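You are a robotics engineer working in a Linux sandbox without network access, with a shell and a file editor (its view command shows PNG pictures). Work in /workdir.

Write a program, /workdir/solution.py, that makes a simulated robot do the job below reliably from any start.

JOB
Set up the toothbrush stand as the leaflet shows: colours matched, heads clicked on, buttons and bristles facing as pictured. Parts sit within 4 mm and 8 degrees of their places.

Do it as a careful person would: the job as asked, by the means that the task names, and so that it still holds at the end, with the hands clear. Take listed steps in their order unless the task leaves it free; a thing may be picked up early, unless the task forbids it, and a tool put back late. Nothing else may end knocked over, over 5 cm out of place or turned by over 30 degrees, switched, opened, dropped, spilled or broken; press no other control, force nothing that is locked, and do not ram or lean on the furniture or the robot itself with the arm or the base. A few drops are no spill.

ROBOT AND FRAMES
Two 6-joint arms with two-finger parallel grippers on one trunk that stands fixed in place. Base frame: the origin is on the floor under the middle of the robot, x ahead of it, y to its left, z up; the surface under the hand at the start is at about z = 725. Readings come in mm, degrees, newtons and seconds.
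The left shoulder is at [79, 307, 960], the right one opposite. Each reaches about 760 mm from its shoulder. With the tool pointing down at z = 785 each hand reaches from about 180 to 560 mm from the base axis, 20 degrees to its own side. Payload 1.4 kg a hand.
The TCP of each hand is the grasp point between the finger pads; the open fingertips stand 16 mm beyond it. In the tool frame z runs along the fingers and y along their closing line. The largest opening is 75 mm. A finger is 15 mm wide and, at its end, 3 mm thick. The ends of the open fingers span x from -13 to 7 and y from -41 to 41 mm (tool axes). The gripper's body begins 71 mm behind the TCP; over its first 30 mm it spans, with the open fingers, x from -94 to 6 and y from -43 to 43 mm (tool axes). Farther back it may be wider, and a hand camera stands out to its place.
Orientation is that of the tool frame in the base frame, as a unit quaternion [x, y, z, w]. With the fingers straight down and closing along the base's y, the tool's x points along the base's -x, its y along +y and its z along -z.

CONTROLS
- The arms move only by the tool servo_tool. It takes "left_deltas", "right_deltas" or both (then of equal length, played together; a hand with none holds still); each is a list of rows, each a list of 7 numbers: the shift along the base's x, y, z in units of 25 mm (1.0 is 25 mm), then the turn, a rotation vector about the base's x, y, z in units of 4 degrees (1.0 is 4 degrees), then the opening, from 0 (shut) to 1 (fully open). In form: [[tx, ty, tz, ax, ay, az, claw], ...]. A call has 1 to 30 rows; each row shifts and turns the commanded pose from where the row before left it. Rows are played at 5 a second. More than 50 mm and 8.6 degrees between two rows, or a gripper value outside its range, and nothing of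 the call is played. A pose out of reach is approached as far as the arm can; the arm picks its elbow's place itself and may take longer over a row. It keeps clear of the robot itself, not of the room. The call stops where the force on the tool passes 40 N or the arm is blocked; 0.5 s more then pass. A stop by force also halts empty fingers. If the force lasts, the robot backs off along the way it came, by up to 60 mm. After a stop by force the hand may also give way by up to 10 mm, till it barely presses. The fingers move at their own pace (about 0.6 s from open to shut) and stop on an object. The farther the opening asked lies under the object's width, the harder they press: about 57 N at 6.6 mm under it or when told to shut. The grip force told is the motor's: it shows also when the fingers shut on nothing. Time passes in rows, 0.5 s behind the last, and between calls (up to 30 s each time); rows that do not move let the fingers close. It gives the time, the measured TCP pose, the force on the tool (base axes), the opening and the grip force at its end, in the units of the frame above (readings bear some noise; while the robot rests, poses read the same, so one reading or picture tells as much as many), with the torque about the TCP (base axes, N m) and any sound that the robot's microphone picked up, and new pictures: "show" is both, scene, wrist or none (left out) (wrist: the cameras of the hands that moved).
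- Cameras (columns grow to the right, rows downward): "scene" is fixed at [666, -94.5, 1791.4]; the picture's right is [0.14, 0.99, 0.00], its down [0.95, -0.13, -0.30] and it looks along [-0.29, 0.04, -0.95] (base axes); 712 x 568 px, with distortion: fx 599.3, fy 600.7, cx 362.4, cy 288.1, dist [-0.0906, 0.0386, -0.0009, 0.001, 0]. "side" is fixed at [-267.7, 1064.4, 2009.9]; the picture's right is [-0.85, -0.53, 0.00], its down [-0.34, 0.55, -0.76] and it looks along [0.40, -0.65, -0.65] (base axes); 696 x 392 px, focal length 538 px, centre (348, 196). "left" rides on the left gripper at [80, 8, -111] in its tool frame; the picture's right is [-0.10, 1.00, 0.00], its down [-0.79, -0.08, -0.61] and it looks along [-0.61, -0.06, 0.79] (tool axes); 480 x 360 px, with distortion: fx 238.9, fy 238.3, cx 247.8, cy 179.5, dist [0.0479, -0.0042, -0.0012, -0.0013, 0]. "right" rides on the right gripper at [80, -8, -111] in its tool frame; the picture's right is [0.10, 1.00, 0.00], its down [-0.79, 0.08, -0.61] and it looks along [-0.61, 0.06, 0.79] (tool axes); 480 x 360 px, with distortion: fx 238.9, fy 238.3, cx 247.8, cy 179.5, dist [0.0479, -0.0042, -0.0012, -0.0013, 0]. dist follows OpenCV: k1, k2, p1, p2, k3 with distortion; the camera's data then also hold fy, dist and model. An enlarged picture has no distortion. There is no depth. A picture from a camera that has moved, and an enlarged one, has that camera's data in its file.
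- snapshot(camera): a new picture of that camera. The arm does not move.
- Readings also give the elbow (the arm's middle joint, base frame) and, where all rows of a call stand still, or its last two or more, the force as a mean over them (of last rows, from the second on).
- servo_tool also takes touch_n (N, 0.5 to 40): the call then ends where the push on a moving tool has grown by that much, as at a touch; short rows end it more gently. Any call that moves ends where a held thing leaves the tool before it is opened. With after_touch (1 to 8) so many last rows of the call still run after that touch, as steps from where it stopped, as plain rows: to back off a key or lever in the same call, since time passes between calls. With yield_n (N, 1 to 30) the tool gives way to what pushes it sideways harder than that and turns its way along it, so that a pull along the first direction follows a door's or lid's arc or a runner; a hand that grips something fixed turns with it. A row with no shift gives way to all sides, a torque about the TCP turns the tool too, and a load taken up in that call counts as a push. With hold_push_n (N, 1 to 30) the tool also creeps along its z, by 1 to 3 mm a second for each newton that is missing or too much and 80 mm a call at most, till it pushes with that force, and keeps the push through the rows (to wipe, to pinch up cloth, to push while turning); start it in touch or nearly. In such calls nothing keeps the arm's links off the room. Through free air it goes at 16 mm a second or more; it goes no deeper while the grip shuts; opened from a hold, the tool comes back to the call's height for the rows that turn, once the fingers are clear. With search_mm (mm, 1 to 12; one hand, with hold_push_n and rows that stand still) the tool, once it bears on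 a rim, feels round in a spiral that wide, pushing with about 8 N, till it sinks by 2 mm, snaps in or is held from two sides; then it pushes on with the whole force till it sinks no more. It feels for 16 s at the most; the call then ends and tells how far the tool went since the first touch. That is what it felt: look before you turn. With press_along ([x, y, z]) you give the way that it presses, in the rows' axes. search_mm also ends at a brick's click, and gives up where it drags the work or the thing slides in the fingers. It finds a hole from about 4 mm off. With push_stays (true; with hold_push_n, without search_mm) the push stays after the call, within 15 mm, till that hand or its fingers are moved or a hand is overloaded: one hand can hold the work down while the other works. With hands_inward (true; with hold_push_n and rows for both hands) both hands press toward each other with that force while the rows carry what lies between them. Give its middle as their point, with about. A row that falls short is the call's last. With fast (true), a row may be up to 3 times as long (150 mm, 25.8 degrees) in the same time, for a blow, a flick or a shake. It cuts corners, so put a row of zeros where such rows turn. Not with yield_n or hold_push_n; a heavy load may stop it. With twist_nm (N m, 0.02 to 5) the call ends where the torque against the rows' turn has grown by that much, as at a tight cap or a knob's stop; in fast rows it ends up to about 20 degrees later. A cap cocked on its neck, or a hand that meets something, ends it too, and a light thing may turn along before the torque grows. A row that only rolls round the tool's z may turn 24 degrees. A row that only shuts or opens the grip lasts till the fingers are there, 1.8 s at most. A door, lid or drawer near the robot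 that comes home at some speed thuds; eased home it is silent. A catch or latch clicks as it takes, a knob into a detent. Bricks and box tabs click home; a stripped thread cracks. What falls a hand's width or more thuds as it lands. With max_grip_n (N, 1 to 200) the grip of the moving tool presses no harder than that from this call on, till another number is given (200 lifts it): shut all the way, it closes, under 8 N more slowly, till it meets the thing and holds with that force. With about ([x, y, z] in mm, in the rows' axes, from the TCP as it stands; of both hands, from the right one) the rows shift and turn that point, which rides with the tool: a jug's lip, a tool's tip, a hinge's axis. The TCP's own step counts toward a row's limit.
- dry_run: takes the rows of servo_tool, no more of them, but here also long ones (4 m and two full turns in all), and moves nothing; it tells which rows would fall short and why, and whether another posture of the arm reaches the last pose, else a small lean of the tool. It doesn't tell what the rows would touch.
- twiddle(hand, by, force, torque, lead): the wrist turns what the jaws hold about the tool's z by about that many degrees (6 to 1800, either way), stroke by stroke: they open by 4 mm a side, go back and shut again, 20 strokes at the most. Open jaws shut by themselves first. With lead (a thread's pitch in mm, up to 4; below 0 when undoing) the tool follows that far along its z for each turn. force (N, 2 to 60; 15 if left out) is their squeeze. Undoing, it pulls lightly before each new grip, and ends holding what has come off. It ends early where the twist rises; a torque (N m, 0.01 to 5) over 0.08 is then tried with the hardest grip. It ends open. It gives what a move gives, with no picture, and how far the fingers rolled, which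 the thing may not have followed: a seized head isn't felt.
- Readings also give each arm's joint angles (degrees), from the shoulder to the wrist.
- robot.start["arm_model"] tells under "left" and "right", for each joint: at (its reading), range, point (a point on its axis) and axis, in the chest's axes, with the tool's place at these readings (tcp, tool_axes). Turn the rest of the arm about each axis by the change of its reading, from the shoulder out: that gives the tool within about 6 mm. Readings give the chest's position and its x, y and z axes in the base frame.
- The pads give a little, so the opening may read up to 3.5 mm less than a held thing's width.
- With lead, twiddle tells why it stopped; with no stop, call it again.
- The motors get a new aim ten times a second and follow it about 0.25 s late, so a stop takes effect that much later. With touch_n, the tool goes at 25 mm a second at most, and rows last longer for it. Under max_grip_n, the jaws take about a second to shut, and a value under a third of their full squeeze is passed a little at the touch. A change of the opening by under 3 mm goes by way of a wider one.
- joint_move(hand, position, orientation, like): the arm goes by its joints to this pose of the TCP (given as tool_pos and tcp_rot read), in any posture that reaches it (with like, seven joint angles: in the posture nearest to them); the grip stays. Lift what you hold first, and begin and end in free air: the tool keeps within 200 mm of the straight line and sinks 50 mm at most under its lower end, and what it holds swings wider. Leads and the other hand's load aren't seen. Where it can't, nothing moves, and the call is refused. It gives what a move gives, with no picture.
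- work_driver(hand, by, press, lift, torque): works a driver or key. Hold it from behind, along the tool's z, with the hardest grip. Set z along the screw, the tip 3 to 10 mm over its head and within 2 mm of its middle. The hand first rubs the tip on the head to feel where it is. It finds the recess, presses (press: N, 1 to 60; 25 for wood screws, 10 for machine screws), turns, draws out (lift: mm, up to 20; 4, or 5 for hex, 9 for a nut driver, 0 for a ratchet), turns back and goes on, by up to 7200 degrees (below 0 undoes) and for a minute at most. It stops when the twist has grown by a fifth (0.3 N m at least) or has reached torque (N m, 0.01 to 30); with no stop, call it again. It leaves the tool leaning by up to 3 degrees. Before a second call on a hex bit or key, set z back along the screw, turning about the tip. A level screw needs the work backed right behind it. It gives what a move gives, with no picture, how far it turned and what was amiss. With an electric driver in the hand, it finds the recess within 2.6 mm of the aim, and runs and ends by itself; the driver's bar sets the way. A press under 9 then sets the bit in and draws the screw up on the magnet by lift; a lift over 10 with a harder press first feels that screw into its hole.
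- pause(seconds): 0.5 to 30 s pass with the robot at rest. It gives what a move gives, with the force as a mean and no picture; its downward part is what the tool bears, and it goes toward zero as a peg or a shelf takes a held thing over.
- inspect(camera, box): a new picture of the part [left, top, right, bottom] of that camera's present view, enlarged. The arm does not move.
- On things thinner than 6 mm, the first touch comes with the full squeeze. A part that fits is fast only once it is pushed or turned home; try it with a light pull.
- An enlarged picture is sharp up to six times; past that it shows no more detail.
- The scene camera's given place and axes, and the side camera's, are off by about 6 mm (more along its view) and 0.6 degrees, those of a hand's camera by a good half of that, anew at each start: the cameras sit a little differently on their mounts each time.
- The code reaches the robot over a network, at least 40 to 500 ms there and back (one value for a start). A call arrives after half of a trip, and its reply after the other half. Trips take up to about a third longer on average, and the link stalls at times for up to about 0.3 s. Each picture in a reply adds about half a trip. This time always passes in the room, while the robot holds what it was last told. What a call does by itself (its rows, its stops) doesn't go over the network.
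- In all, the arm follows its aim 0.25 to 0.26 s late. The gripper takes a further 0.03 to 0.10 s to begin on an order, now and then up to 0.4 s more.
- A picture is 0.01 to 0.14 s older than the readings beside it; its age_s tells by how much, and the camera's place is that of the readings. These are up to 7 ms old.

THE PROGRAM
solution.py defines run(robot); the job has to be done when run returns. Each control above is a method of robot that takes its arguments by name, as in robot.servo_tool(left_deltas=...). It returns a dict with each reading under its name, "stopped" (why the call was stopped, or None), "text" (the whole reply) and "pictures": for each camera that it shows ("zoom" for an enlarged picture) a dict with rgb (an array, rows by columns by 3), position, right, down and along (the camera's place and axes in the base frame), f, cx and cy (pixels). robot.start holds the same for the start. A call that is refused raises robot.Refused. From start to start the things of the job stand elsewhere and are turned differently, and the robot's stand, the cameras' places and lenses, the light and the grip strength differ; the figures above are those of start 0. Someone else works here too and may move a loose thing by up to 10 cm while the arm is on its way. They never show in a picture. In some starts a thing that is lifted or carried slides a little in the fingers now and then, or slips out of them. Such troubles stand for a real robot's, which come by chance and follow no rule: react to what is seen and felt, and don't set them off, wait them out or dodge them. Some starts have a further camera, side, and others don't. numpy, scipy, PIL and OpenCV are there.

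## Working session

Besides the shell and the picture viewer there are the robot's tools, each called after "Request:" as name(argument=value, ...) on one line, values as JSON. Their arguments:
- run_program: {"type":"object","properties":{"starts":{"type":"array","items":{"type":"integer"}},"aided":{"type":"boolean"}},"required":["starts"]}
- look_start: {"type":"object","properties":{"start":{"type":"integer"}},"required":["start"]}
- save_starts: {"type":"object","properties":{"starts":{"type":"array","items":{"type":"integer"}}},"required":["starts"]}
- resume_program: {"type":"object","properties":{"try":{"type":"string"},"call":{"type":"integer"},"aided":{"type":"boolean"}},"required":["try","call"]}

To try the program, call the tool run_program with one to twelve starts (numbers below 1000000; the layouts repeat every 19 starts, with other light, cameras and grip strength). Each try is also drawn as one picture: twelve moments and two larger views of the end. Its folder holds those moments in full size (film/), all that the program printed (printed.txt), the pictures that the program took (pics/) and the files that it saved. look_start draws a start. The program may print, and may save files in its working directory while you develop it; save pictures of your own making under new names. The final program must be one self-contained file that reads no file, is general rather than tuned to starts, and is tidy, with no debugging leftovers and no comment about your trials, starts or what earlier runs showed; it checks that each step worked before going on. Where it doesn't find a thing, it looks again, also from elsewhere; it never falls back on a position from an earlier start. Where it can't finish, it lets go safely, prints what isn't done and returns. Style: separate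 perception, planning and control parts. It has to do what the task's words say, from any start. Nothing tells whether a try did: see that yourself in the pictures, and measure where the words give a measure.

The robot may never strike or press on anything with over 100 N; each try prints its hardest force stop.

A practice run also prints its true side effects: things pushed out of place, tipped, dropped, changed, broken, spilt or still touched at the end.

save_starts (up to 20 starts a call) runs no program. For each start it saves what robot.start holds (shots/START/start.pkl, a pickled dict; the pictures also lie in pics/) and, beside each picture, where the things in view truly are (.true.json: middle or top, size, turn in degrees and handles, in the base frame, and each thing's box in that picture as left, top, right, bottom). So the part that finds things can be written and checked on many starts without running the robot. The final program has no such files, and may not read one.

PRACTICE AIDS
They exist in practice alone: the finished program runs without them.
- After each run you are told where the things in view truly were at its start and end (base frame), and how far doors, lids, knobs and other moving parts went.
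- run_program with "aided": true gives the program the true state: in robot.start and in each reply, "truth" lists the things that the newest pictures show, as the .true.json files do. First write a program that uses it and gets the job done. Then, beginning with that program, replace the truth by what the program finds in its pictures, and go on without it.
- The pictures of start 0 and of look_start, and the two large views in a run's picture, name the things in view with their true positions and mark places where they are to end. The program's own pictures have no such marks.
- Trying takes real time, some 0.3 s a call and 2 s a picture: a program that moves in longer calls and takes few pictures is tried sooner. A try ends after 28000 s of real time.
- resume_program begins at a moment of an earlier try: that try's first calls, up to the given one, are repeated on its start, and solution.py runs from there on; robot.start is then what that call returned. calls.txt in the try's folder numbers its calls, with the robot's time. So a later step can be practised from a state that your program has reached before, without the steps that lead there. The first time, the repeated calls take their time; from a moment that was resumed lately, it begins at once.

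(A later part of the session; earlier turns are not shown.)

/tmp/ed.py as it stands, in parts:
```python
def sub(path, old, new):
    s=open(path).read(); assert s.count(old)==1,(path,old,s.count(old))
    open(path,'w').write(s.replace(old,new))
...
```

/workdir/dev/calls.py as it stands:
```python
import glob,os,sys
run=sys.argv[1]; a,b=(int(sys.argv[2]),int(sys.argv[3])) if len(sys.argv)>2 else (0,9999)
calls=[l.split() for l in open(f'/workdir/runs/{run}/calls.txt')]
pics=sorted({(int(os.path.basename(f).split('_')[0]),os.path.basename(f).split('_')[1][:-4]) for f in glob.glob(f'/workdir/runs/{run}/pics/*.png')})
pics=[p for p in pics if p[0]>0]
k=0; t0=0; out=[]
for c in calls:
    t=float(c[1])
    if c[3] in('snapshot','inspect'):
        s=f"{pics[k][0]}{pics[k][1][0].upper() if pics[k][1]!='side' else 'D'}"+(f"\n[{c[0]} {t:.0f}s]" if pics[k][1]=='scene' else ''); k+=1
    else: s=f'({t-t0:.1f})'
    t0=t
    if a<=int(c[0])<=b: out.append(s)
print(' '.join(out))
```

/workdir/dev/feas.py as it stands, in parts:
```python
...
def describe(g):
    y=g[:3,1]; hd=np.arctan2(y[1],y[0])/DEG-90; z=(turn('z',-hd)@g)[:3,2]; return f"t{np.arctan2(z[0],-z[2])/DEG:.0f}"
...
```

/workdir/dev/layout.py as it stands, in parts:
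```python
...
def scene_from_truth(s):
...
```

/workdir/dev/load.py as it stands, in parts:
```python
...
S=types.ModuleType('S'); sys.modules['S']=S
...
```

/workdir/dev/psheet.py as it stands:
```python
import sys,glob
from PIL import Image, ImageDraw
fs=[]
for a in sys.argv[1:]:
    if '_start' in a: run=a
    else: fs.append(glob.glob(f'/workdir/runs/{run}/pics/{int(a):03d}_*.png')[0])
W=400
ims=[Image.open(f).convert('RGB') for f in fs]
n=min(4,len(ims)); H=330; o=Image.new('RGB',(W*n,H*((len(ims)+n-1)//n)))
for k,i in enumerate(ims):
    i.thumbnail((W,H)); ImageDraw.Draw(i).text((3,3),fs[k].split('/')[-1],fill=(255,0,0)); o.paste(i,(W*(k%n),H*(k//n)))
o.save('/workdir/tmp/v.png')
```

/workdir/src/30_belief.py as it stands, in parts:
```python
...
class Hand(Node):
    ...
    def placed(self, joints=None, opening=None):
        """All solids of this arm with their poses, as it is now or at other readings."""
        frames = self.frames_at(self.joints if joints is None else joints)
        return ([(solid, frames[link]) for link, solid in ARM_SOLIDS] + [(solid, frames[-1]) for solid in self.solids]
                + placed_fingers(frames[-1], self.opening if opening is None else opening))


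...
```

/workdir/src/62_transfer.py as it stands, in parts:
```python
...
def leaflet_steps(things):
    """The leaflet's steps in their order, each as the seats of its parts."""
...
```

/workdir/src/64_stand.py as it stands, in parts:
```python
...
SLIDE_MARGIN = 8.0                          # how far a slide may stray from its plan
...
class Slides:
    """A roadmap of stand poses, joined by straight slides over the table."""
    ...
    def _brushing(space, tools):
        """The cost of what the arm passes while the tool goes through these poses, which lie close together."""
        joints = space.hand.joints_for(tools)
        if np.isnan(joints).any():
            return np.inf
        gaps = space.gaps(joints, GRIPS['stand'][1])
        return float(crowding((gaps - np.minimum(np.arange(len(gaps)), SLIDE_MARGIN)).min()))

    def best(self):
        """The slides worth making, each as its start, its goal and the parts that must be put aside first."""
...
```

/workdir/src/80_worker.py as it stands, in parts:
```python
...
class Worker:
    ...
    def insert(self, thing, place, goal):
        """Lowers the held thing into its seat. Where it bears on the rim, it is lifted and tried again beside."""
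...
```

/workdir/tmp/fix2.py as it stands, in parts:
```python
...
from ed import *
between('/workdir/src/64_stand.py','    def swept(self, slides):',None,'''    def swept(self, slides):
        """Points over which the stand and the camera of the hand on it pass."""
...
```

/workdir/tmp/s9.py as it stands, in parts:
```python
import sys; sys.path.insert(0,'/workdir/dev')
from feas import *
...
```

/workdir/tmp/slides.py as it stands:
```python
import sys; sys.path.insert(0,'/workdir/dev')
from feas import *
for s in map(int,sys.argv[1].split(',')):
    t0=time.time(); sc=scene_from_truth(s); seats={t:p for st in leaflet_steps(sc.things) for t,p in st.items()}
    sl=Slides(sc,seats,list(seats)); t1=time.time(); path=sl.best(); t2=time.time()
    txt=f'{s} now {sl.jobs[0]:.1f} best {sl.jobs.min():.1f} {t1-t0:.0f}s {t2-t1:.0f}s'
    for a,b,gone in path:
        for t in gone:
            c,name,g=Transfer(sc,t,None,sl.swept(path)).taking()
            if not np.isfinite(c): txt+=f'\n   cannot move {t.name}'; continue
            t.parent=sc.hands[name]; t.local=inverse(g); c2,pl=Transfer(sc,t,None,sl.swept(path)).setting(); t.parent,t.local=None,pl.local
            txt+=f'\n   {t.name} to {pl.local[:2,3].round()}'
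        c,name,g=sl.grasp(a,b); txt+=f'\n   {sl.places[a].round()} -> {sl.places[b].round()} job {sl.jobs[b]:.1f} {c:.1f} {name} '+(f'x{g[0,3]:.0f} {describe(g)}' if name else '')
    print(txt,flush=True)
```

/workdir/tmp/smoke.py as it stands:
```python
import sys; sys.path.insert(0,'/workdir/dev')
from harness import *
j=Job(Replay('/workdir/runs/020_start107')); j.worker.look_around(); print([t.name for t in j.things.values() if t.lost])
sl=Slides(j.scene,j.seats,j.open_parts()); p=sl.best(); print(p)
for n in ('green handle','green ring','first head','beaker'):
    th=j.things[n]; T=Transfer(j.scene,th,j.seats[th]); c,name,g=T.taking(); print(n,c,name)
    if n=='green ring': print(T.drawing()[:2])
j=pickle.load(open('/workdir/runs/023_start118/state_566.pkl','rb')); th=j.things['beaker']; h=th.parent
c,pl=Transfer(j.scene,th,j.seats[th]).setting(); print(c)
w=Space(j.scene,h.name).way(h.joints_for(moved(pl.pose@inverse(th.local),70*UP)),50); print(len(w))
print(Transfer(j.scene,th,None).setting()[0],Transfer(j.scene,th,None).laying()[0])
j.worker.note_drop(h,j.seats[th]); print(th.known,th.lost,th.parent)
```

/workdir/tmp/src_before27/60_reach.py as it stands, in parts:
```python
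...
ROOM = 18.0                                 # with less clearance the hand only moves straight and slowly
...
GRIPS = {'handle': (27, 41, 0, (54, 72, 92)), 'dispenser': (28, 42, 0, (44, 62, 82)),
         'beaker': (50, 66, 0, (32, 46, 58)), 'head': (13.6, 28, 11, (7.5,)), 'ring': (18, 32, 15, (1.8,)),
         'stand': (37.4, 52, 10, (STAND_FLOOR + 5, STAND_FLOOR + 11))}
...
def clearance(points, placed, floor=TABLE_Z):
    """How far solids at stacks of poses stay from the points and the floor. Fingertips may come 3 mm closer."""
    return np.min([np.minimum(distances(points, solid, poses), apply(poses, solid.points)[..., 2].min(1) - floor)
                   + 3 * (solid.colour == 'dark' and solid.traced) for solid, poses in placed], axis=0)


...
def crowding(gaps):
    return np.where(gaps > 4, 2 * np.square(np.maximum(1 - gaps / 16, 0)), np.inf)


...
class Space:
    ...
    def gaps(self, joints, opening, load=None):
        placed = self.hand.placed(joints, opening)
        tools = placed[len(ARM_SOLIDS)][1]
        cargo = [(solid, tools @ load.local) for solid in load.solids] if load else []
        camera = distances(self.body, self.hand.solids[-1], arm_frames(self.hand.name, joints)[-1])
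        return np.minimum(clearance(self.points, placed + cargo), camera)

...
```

View /workdir/tmp/v.png

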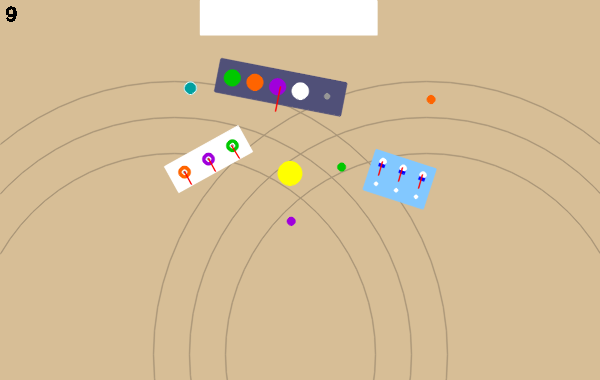

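```bash
cd /workdir; cat dev/load.py | head -20; grep -n -i "slide\|aside" runs/022_start123/log.txt runs/017_start104/log.txt | head -20; cat > tmp/fix3.py <<'EOF'
import sys; sys.path.insert(0,'/workdir/dev')
from ed import *
sub('/workdir/src/64_stand.py','''        return float(crowding((gaps - np.minimum(np.arange(len(gaps)), SLIDE_MARGIN)).min()))
''','''        return float(crowding(gaps.min())) + max(min(gaps[0], 2 * SLIDE_MARGIN) - gaps.min(), 0) ** 2 / 10
''')
EOF
python tmp/fix3.py; cat > tmp/s9b.py <<'EOF'
import sys; sys.path.insert(0,'/workdir/dev')
from feas import *
sc=scene_from_truth(int(sys.argv[1])); seats={t:p for st in leaflet_steps(sc.things) for t,p in st.items()}
sl=Slides(sc,seats,list(seats))
old=S.Slides.grasp
def gr(self,a,b,*gone):
    t0=time.time(); r=old(self,a,b,*gone); print(self.places[a].round(),self.places[b].round(),self.jobs[b].round(1),[t.name for t in gone],r[0],r[1],r[1] and (describe(r[2]),r[2][0,3].round()),f'{time.time()-t0:.1f}s',flush=True); return r
S.Slides.grasp=gr
print(sl.best())
EOF
cd dev; timeout 200 python ../tmp/s9b.py 9 2>&1 | cut -c1-200 | head -90
```

```text
import os; os.environ['OMP_NUM_THREADS']=os.environ['OPENBLAS_NUM_THREADS']='1'
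import glob,sys,types,os
sys.path.insert(0,'/workdir/tmp')
def source(): return ''.join(open(f).read() for f in sorted(glob.glob(os.environ.get('SRC','/workdir/src')+'/*.py')))
S=types.ModuleType('S'); sys.modules['S']=S
for f in sorted(glob.glob(os.environ.get('SRC','/workdir/src')+'/*.py')): exec(compile(open(f).read(),f,'exec'),S.__dict__)
globals().update({k:v for k,v in S.__dict__.items() if not k.startswith('__')})
import pickle,json
from PIL import Image
from tile import tile
np.set_printoptions(precision=2,suppress=True,linewidth=200)
def overlay(view,items,k=2):
    "items: (match,pose)"
    im=cv2.resize(view.rgb.astype('u1'),None,fx=k,fy=k,interpolation=cv2.INTER_CUBIC)
    for m,pose in items:
        if not m.count: continue
        px=view.project(apply(pose,m.outline.points))
        for p,f in zip(px,m.found):
            cv2.circle(im,tuple(int(v) for v in ((p+.5)*k-.5)*16),12,(0,255,255) if f else (255,0,0),-1,cv2.LINE_AA,4)
    return im
runs/022_start123/log.txt:13:[13 32s] SLIDES job 46.8 [ 700.   50. -101.] [(array([710., -39., -69.]), np.float64(53.9), []), (array([562., -43., -38.]), np.float64(17.5), ['beaker'])] 131s
runs/022_start123/log.txt:14:[13 32s] SLIDE right hd110 t60 at[50. -7. 36.] [710. -39. -69.]
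runs/022_start123/log.txt:54:[63 167s] SLIDE left hd50 t40 at[-120.   -3.   39.] [562. -43. -38.]
runs/017_start104/log.txt:14:[12 18s] SLIDES job 44.2 [ 696.   43. -101.] [(array([683., -98., -62.]), np.float64(37.5), []), (array([537., -21., -42.]), np.float64(15.0), ['beaker'])] 20s
runs/017_start104/log.txt:15:[12 18s] SLIDE right hd110 t60 at[50. -7. 36.] [683. -98. -62.]
runs/017_start104/log.txt:25:[22 66s] SLIDES job 44.3 [ 696.   43. -101.] [(array([689., -74., -62.]), np.float64(36.1), []), (array([525., -35., -48.]), np.float64(13.6), ['beaker', 'green ring'])] 60s
runs/017_start104/log.txt:26:[22 66s] SLIDE right hd110 t60 at[50. -7. 36.] [689. -74. -62.]
runs/017_start104/log.txt:66:[67 186s] SLIDES job 50.2 [687. -62. -61.] [(array([557., -39., -32.]), np.float64(31.7), ['beaker'])] 6s
runs/017_start104/log.txt:71:[68 186s] SLIDES job 50.2 [687. -62. -61.] [(array([567., -68., -62.]), np.float64(32.3), ['beaker'])] 7s
runs/017_start104/log.txt:76:[69 186s] SLIDES job 50.2 [687. -62. -61.] [(array([556., -39., -32.]), np.float64(31.7), ['beaker'])] 7s
runs/017_start104/log.txt:81:[70 186s] SLIDES job 50.2 [687. -62. -61.] [(array([556., -39., -32.]), np.float64(31.7), ['beaker'])] 6s
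[ 698.   47. -101.] [ 723. -118.  -66.] 81.8 [] 3.8933920706573932 right ('t60', np.float64(50.0)) 1.4s
[ 723. -118.  -66.] [540. -26. -56.] 14.4 ['beaker'] 1.070117893587357 right ('t50', np.float64(-62.0)) 1.4s
[ 698.   47. -101.] [663. -82. -64.] 33.9 [] inf None None 1.2s
[663. -82. -64.] [525. -35. -48.] 13.7 ['beaker', 'green ring'] 0.5515636131614524 right ('t40', np.float64(-8.0)) 1.4s
[ 698.   47. -101.] [674. -95. -82.] 38.3 [] inf None None 1.2s
[674. -95. -82.] [525. -35. -48.] 13.7 ['beaker', 'green ring'] 0.6498018343901559 right ('t40', np.float64(-7.0)) 1.3s
[ 698.   47. -101.] [685. -94. -62.] 37.8 [] 3.230320494010272 right ('t60', np.float64(50.0)) 1.3s
[685. -94. -62.] [525. -35. -48.] 13.7 ['beaker', 'green ring'] 0.8210800486534755 right ('t40', np.float64(-62.0)) 1.8s
[ 698.   47. -101.] [ 627. -109.  -99.] 33.1 [] inf None None 1.5s
[ 627. -109.  -99.] [525. -35. -48.] 13.7 ['beaker', 'green ring'] 0.40389654994372104 right ('t30', np.float64(-7.0)) 1.4s
[ 698.   47. -101.] [717. -95. -93.] 172.9 [] inf None None 1.3s
[717. -95. -93.] [525. -35. -48.] 13.7 ['beaker', 'green ring'] 2.3715905205626093 right ('t50', np.float64(-7.0)) 1.4s
[(0, 283, []), (283, 273, [<S.Thing object at 0x7f013dd176f0>])]
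```

```bash
cd /workdir; cat > tmp/fix4.py <<'EOF'
import sys; sys.path.insert(0,'/workdir/dev')
from ed import *
sub('/workdir/src/64_stand.py','''        gaps = space.gaps(joints, GRIPS['stand'][1])
        return float(crowding(gaps.min())) + max(min(gaps[0], 2 * SLIDE_MARGIN) - gaps.min(), 0) ** 2 / 10
''','''        gaps = clearance(space.points, space.hand.placed(joints, GRIPS['stand'][1]), -np.inf)
        return float(crowding(gaps.min())) + max(min(gaps[0], ROOM) - gaps.min(), 0) ** 2 / 15
''')
EOF
python tmp/fix4.py; cd dev; (python ../tmp/slides.py 9,14 > ../tmp/a0.txt 2>&1 & python ../tmp/slides.py 5,8,13 > ../tmp/a1.txt 2>&1; wait); cat ../tmp/a0.txt ../tmp/a1.txt; cd ..; sed -n 60,100p runs/017_start104/log.txt | grep -v " see " | cut -c1-200 | head -20; dev/use.sh final; python dev/lint.py | grep -v shadows; python tmp/smoke.py 2>&1 | tail -5
```

```text
9 now 47.7 best 13.7 15s 5s
   [ 698.   47. -101.] -> [ 723. -118.  -66.] job 81.8 3.1 right x50 t60
   beaker to [465. 450.]
   [ 723. -118.  -66.] -> [540. -26. -56.] job 14.4 1.1 right x-62 t50
14 now 70.8 best 26.9 13s 3s
   [603.   3.  15.] -> [490. -16. -49.] job 27.0 0.5 right x-63 t20
5 now 40.4 best 8.0 15s 15s
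   [647.   9.  82.] -> [620.  20.  57.] job 40.2 1.0 right x-118 t30
   beaker to [600. 405.]
   [620.  20.  57.] -> [466.  37. -38.] job 9.8 1.0 right x-118 t20
8 now 78.3 best 13.6 13s 3s
   [593. -84.  18.] -> [536. -50. -87.] job 18.2 0.6 right x-9 t30
13 now 33.9 best 12.7 16s 3s
   beaker to [600. 360.]
   green ring to [ 330. -450.]
   [584. 122. 122.] -> [440. 137.   6.] job 13.3 0.4 left x48 t10
[63 173s] OVER beaker [536.  10. 751.] lean92 y72 {'centre': [539.0, 9.0, 752.0], 'yaw': 66.0, 'tilt': 92, 'foot_top_z': [713.0, 790.0]}
[67 186s] LOOK AT beaker [-0.29  0.84 -0.46] [536.   9. 752.] lean92 y72 sd 2.1 {'centre': [539.0, 9.0, 752.0], 'yaw': 66.0, 'tilt': 92, 'foot_top_z': [713.0, 790.0]}
[67 186s] FOUND beaker [536.   9. 752.] lean92 y72 {'centre': [539.0, 9.0, 752.0], 'yaw': 66.0, 'tilt': 92, 'foot_top_z': [713.0, 790.0]}
[67 186s] SLIDES job 50.2 [687. -62. -61.] [(array([557., -39., -32.]), np.float64(31.7), ['beaker'])] 6s
[67 186s] PLAN beaker inf None  0s [536.   9. 752.] lean92 y72
[67 186s] Trouble: the hands can't bring the beaker to its place.
[67 186s] STATE 67
[68 186s] SLIDES job 50.2 [687. -62. -61.] [(array([567., -68., -62.]), np.float64(32.3), ['beaker'])] 7s
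[68 186s] PLAN beaker inf None  0s [536.   9. 752.] lean92 y72
[68 186s] Trouble: the hands can't bring the beaker to its place.
[68 186s] STATE 68
[69 186s] SLIDES job 50.2 [687. -62. -61.] [(array([556., -39., -32.]), np.float64(31.7), ['beaker'])] 7s
[69 186s] PLAN beaker inf None  0s [536.   8. 752.] lean92 y72
[69 186s] Trouble: the hands can't bring the beaker to its place.
[69 186s] STATE 69
[70 186s] SLIDES job 50.2 [687. -62. -61.] [(array([556., -39., -32.]), np.float64(31.7), ['beaker'])] 6s
[70 186s] PLAN beaker inf None  0s [536.   8. 752.] lean92 y72
[70 186s] Trouble: the hands can't bring the beaker to its place.
[70 186s] STATE 70
[71 186s] PLAN green handle 0.6 left hd-41 t40 at[556. 160. 841.] 1s 
unused ['_', '__len__']
2889 lines
beaker 0.003640193307964466 right
0.03744208540176449
9
3.220670152805254 0.37593631062431654
False True None
```

Request:
run_program(starts=[215,216,217,218])

```text
start 215: the program ran to its end; ended at 1166 s after 563 calls; force stops 0; side effects: none; picture: runs/027_start215/film.png
truly, at the start (base frame, mm): toothbrush stand middle [466.0, -72.0, 755.0], turned -88.0 degrees; toothbrush handle middle [321.0, 147.0, 805.0], turned -125.0 degrees; marker ring middle [401.0, -273.0, 729.0], turned -118.0 degrees; toothbrush handle middle [395.0, 254.0, 805.0], turned -125.0 degrees; marker ring middle [376.0, -52.0, 729.0], turned -46.0 degrees; toothbrush handle middle [358.0, 200.0, 805.0], turned -125.0 degrees; marker ring middle [229.0, -366.0, 737.0], turned 147.0 degrees; toothpaste dispenser middle [500.0, 224.0, 783.0], turned -102.0 degrees; rinsing beaker middle [517.0, -418.0, 763.0], turned -109.0 degrees; brush head middle [316.0, -285.0, 768.0], turned -103.0 degrees; brush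 head middle [305.0, -334.0, 768.0], turned -103.0 degrees; brush head middle [293.0, -383.0, 768.0], turned -103.0 degrees; brush head rack middle [280.0, -328.0, 736.0], turned -103.0 degrees; handle holder middle [358.0, 200.0, 735.0], turned -125.0 degrees; leaflet middle [686.0, 18.0, 858.0], turned -85.0 degrees
truly, at the end (base frame, mm): toothbrush stand middle [378.0, -80.0, 755.0], turned -114.0 degrees; toothbrush handle middle [426.0, 26.0, 811.0], turned -114.0 degrees; marker ring middle [426.0, 26.0, 863.0], turned -78.0 degrees; toothbrush handle middle [403.0, -24.0, 811.0], turned -115.0 degrees; marker ring middle [404.0, -24.0, 863.0], turned -40.0 degrees; toothbrush handle middle [382.0, -74.0, 811.0], turned -115.0 degrees; marker ring middle [382.0, -74.0, 863.0], turned -16.0 degrees; toothpaste dispenser middle [359.0, -124.0, 795.0], turned 98.0 degrees; rinsing beaker middle [331.0, -183.0, 775.0], turned -49.0 degrees; brush head middle [423.0, 28.0, 903.0], turned -113.0 degrees; brush head middle [400.0, -23.0, 903.0], turned -115.0 degrees; brush head middle [379.0, -73.0, 903.0], turned -116.0 degrees; brush head rack middle [282.0, -328.0, 736.0], turned -102.0 degrees; handle holder middle [356.0, 201.0, 735.0], turned -125.0 degrees
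Trouble: the purple ring is not where it was.
The stand is set up.

start 216: the program ran to its end; ended at 1017 s after 579 calls; force stops 0; side effects: none; picture: runs/027_start216/film.png
truly, at the start (base frame, mm): toothbrush stand middle [548.0, -15.0, 755.0], turned -13.0 degrees; toothbrush handle middle [520.0, 228.0, 805.0], turned -64.0 degrees; marker ring middle [542.0, -360.0, 729.0], turned 139.0 degrees; toothbrush handle middle [463.0, 345.0, 805.0], turned -64.0 degrees; marker ring middle [348.0, -273.0, 729.0], turned 151.0 degrees; toothbrush handle middle [491.0, 286.0, 805.0], turned -64.0 degrees; marker ring middle [332.0, -407.0, 729.0], turned 139.0 degrees; toothpaste dispenser middle [556.0, 143.0, 783.0], turned -124.0 degrees; rinsing beaker middle [637.0, -245.0, 763.0], turned -31.0 degrees; brush head middle [497.0, -152.0, 768.0], turned -75.0 degrees; brush head middle [510.0, -200.0, 768.0], turned -75.0 degrees; brush head middle [522.0, -248.0, 768.0], turned -75.0 degrees; brush head rack middle [485.0, -206.0, 736.0], turned -75.0 degrees; handle holder middle [491.0, 286.0, 735.0], turned -64.0 degrees
truly, at the end (base frame, mm): toothbrush stand middle [488.0, 4.0, 755.0], turned -33.0 degrees; toothbrush handle middle [390.0, 68.0, 811.0], turned -32.0 degrees; marker ring middle [390.0, 68.0, 863.0], turned -158.0 degrees; toothbrush handle middle [435.0, 39.0, 811.0], turned -33.0 degrees; marker ring middle [435.0, 38.0, 863.0], turned -177.0 degrees; toothbrush handle middle [482.0, 9.0, 811.0], turned -32.0 degrees; marker ring middle [483.0, 9.0, 863.0], turned -163.0 degrees; toothpaste dispenser middle [528.0, -21.0, 795.0], turned -38.0 degrees; rinsing beaker middle [582.0, -58.0,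 775.0], turned -44.0 degrees; brush head middle [388.0, 66.0, 903.0], turned -32.0 degrees; brush head middle [434.0, 36.0, 903.0], turned -33.0 degrees; brush head middle [481.0, 6.0, 903.0], turned -29.0 degrees
The stand is set up.

start 217: the program ran to its end; ended at 932 s after 556 calls; force stops 0; side effects: none; picture: runs/027_start217/film.png
truly, at the start (base frame, mm): toothbrush stand middle [593.0, -84.0, 755.0], turned 18.0 degrees; toothbrush handle middle [408.0, 120.0, 805.0], turned -116.0 degrees; marker ring middle [379.0, -220.0, 729.0], turned -170.0 degrees; toothbrush handle middle [465.0, 237.0, 805.0], turned -116.0 degrees; marker ring middle [718.0, -294.0, 729.0], turned 53.0 degrees; toothbrush handle middle [436.0, 179.0, 805.0], turned -116.0 degrees; marker ring middle [369.0, -14.0, 729.0], turned 100.0 degrees; toothpaste dispenser middle [623.0, 185.0, 783.0], turned -85.0 degrees; rinsing beaker middle [678.0, -233.0, 763.0], turned -3.0 degrees; brush head middle [565.0, -268.0, 768.0], turned -97.0 degrees; brush head middle [559.0, -317.0, 768.0], turned -97.0 degrees; brush head middle [552.0, -367.0, 768.0], turned -97.0 degrees; handle holder middle [436.0, 179.0, 735.0], turned -116.0 degrees; brush head rack middle [534.0, -314.0, 736.0], turned -97.0 degrees
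truly, at the end (base frame, mm): toothbrush stand middle [532.0, -44.0, 755.0], turned -84.0 degrees; toothbrush handle middle [519.0, 74.0, 811.0], turned -83.0 degrees; marker ring middle [519.0, 74.0, 863.0], turned -140.0 degrees; toothbrush handle middle [525.0, 19.0, 811.0], turned -84.0 degrees; marker ring middle [525.0, 19.0, 863.0], turned 61.0 degrees; toothbrush handle middle [531.0, -36.0, 811.0], turned -81.0 degrees; marker ring middle [531.0, -35.0, 863.0], turned 85.0 degrees; toothpaste dispenser middle [538.0, -91.0, 795.0], turned -54.0 degrees; rinsing beaker middle [545.0, -155.0, 775.0], turned 44.0 degrees; brush head middle [516.0, 73.0, 903.0], turned -82.0 degrees; brush head middle [522.0, 18.0, 903.0], turned -82.0 degrees; brush head middle [528.0, -36.0, 903.0], turned -82.0 degrees
The stand is set up.

start 218: the program ran to its end; ended at 1000 s after 603 calls; force stops 0; side effects: none; picture: runs/027_start218/film.png
truly, at the start (base frame, mm): toothbrush stand middle [698.0, 47.0, 755.0], turned -101.0 degrees; toothbrush handle middle [559.0, 162.0, 805.0], turned -61.0 degrees; marker ring middle [508.0, -98.0, 729.0], turned -161.0 degrees; toothbrush handle middle [496.0, 276.0, 805.0], turned -61.0 degrees; marker ring middle [669.0, -311.0, 729.0], turned -106.0 degrees; toothbrush handle middle [527.0, 219.0, 805.0], turned -61.0 degrees; marker ring middle [379.0, 22.0, 729.0], turned -122.0 degrees; toothpaste dispenser middle [696.0, 262.0, 783.0], turned -69.0 degrees; rinsing beaker middle [493.0, 25.0, 763.0], turned 131.0 degrees; brush head middle [519.0, -196.0, 768.0], turned -108.0 degrees; brush head middle [503.0, -244.0, 768.0], turned -108.0 degrees; brush head middle [487.0, -291.0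, 768.0], turned -108.0 degrees; brush head rack middle [479.0, -236.0, 736.0], turned -108.0 degrees; handle holder middle [527.0, 219.0, 735.0], turned -61.0 degrees
truly, at the end (base frame, mm): toothbrush stand middle [546.0, -39.0, 755.0], turned -45.0 degrees; toothbrush handle middle [462.0, 44.0, 811.0], turned -44.0 degrees; marker ring middle [462.0, 44.0, 863.0], turned -115.0 degrees; toothbrush handle middle [502.0, 5.0, 811.0], turned -48.0 degrees; marker ring middle [501.0, 5.0, 863.0], turned -75.0 degrees; toothbrush handle middle [540.0, -34.0, 811.0], turned -45.0 degrees; marker ring middle [541.0, -34.0, 863.0], turned -140.0 degrees; toothpaste dispenser middle [580.0, -73.0, 795.0], turned -26.0 degrees; rinsing beaker middle [627.0, -118.0, 775.0], turned 143.0 degrees; brush head middle [460.0, 42.0, 903.0], turned -45.0 degrees; brush head middle [499.0, 3.0, 903.0], turned -43.0 degrees; brush head middle [467.0, -268.0, 741.0], turned -109.0 degrees; brush head rack middle [479.0, -236.0, 736.0], turned -109.0 degrees
Trouble: stopped in row 15 (right hand): the held thing left the tool; the commanded pose is now the measured one.
Trouble: the hands can't bring the third head to its place.
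Trouble: the hands can't bring the third head to its place.
Trouble: the hands can't bring the third head to its place.
Trouble: the hands can't bring the third head to its place.
Trouble: the hands can't bring the third head to its place.
Trouble: the hands can't bring the third head to its place.
Trouble: the hands can't bring the third head to its place.
Trouble: the hands can't bring the third head to its place.
Not done: third head.
```

```bash
cd /workdir; cp -r src tmp/src_027; python dev/calls.py 027_start218 440 620 | cut -c1-400
```

```text
(1.5) 480Z 481Z (1.3) 483Z 484Z (1.5) 486Z 487Z (3.0) (1.5) (3.8) (2.2) (1.0) (2.2) 494R 495Z 496S
[457 706s] (6.5) 498R 499Z (4.9) 501R 502Z (7.5) 504R 505Z (8.4) (1.0) 508R (1.9) 510R 511Z (2.1) 513Z (1.9) 515Z (1.3) (2.2) 519Z (4.1) (0.9) 522S
[482 752s] 523Z (4.8) 525R 526Z 527S
[487 759s] 528S
[488 760s] 529S
[489 761s] 530S
[490 761s] (9.1) (1.0) (7.5) (0.8) 535L (1.9) 537L 538Z (1.3) 540Z (2.0) 542Z (1.4) 544Z (1.8) 546Z (1.2) (2.2) 549Z (8.8) (3.7) 553L (2.0) 555L (8.9) (3.8) 558R (2.1) 560Z 561Z (1.6) 563Z 564Z (1.2) 566Z 567Z (1.2) 569Z 570Z (1.5) 572Z 573Z (3.1) (1.6) (1.0) (1.0) (2.2) 579L 580Z 581S
[540 841s] (13.0) (6.7) (5.9) (11.6) (3.4) 587R (2.5) 589R 590Z (1.4) 593Z (2.0) 595Z (1.5) 597Z (1.8) 599Z (1.8) (2.2) 602Z (9.5) (6.1) 605R (2.1) 607R (12.4) (6.7) (2.0) 612L (1.7) 614Z 615Z (3.2) 617Z 618Z (1.5) 620Z 621Z (2.7) (1.2) (1.0) (2.0) 626R 627Z 628S
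[585 951s] (9.3) (6.6) (1.6) (6.7) (2.4) 634S
[591 977s] 635Z (6.5) 637R 638Z (5.6) 640R 641Z 642S
[599 992s] 643S
[600 993s] 644S
[601 994s] 645S
[602 994s] (5.9)
```

```bash
cd /workdir; python dev/psheet.py 027_start218 519 522 523 525 526 634 635 637 638 640 641 642; for n in 525 526 637 638 640 641; do cat runs/027_start218/pics/${n}_*.json | cut -c1-200; echo; done
```

```text
{"position": [354.0, -216.4, 900.5], "right": [-0.1479, 0.9887, 0.025], "down": [0.7376, 0.0934, 0.6688], "along": [0.6588, 0.1174, -0.7431], "f": 238.9, "cx": 247.8, "cy": 179.5, "fy": 238.3, "dist":

{"position": [354.0, -216.4, 900.5], "right": [-0.148, 0.9887, 0.025], "down": [0.7377, 0.0935, 0.6688], "along": [0.6588, 0.1174, -0.7431], "f": 820.7, "cx": 525.4, "cy": 336.0, "age_s": 0.029}

{"position": [358.3, -50.1, 1033.7], "right": [-0.8648, 0.5017, 0.0222], "down": [0.1352, 0.19, 0.9725], "along": [0.4836, 0.8439, -0.2321], "f": 238.9, "cx": 247.8, "cy": 179.5, "fy": 238.3, "dist": 

{"position": [358.3, -50.1, 1033.7], "right": [-0.8648, 0.5017, 0.0222], "down": [0.1352, 0.19, 0.9725], "along": [0.4836, 0.8439, -0.2321], "f": 723.1, "cx": 382.6, "cy": 532.5, "age_s": 0.029}

{"position": [389.1, -102.4, 1035.5], "right": [-0.7854, 0.6186, 0.0214], "down": [0.1004, 0.0933, 0.9906], "along": [0.6107, 0.7802, -0.1353], "f": 238.9, "cx": 247.8, "cy": 179.5, "fy": 238.3, "dist

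{"position": [389.1, -102.4, 1035.5], "right": [-0.7854, 0.6186, 0.0214], "down": [0.1004, 0.0933, 0.9906], "along": [0.6107, 0.7802, -0.1353], "f": 782.6, "cx": 293.6, "cy": 578.5, "age_s": 0.051}
```

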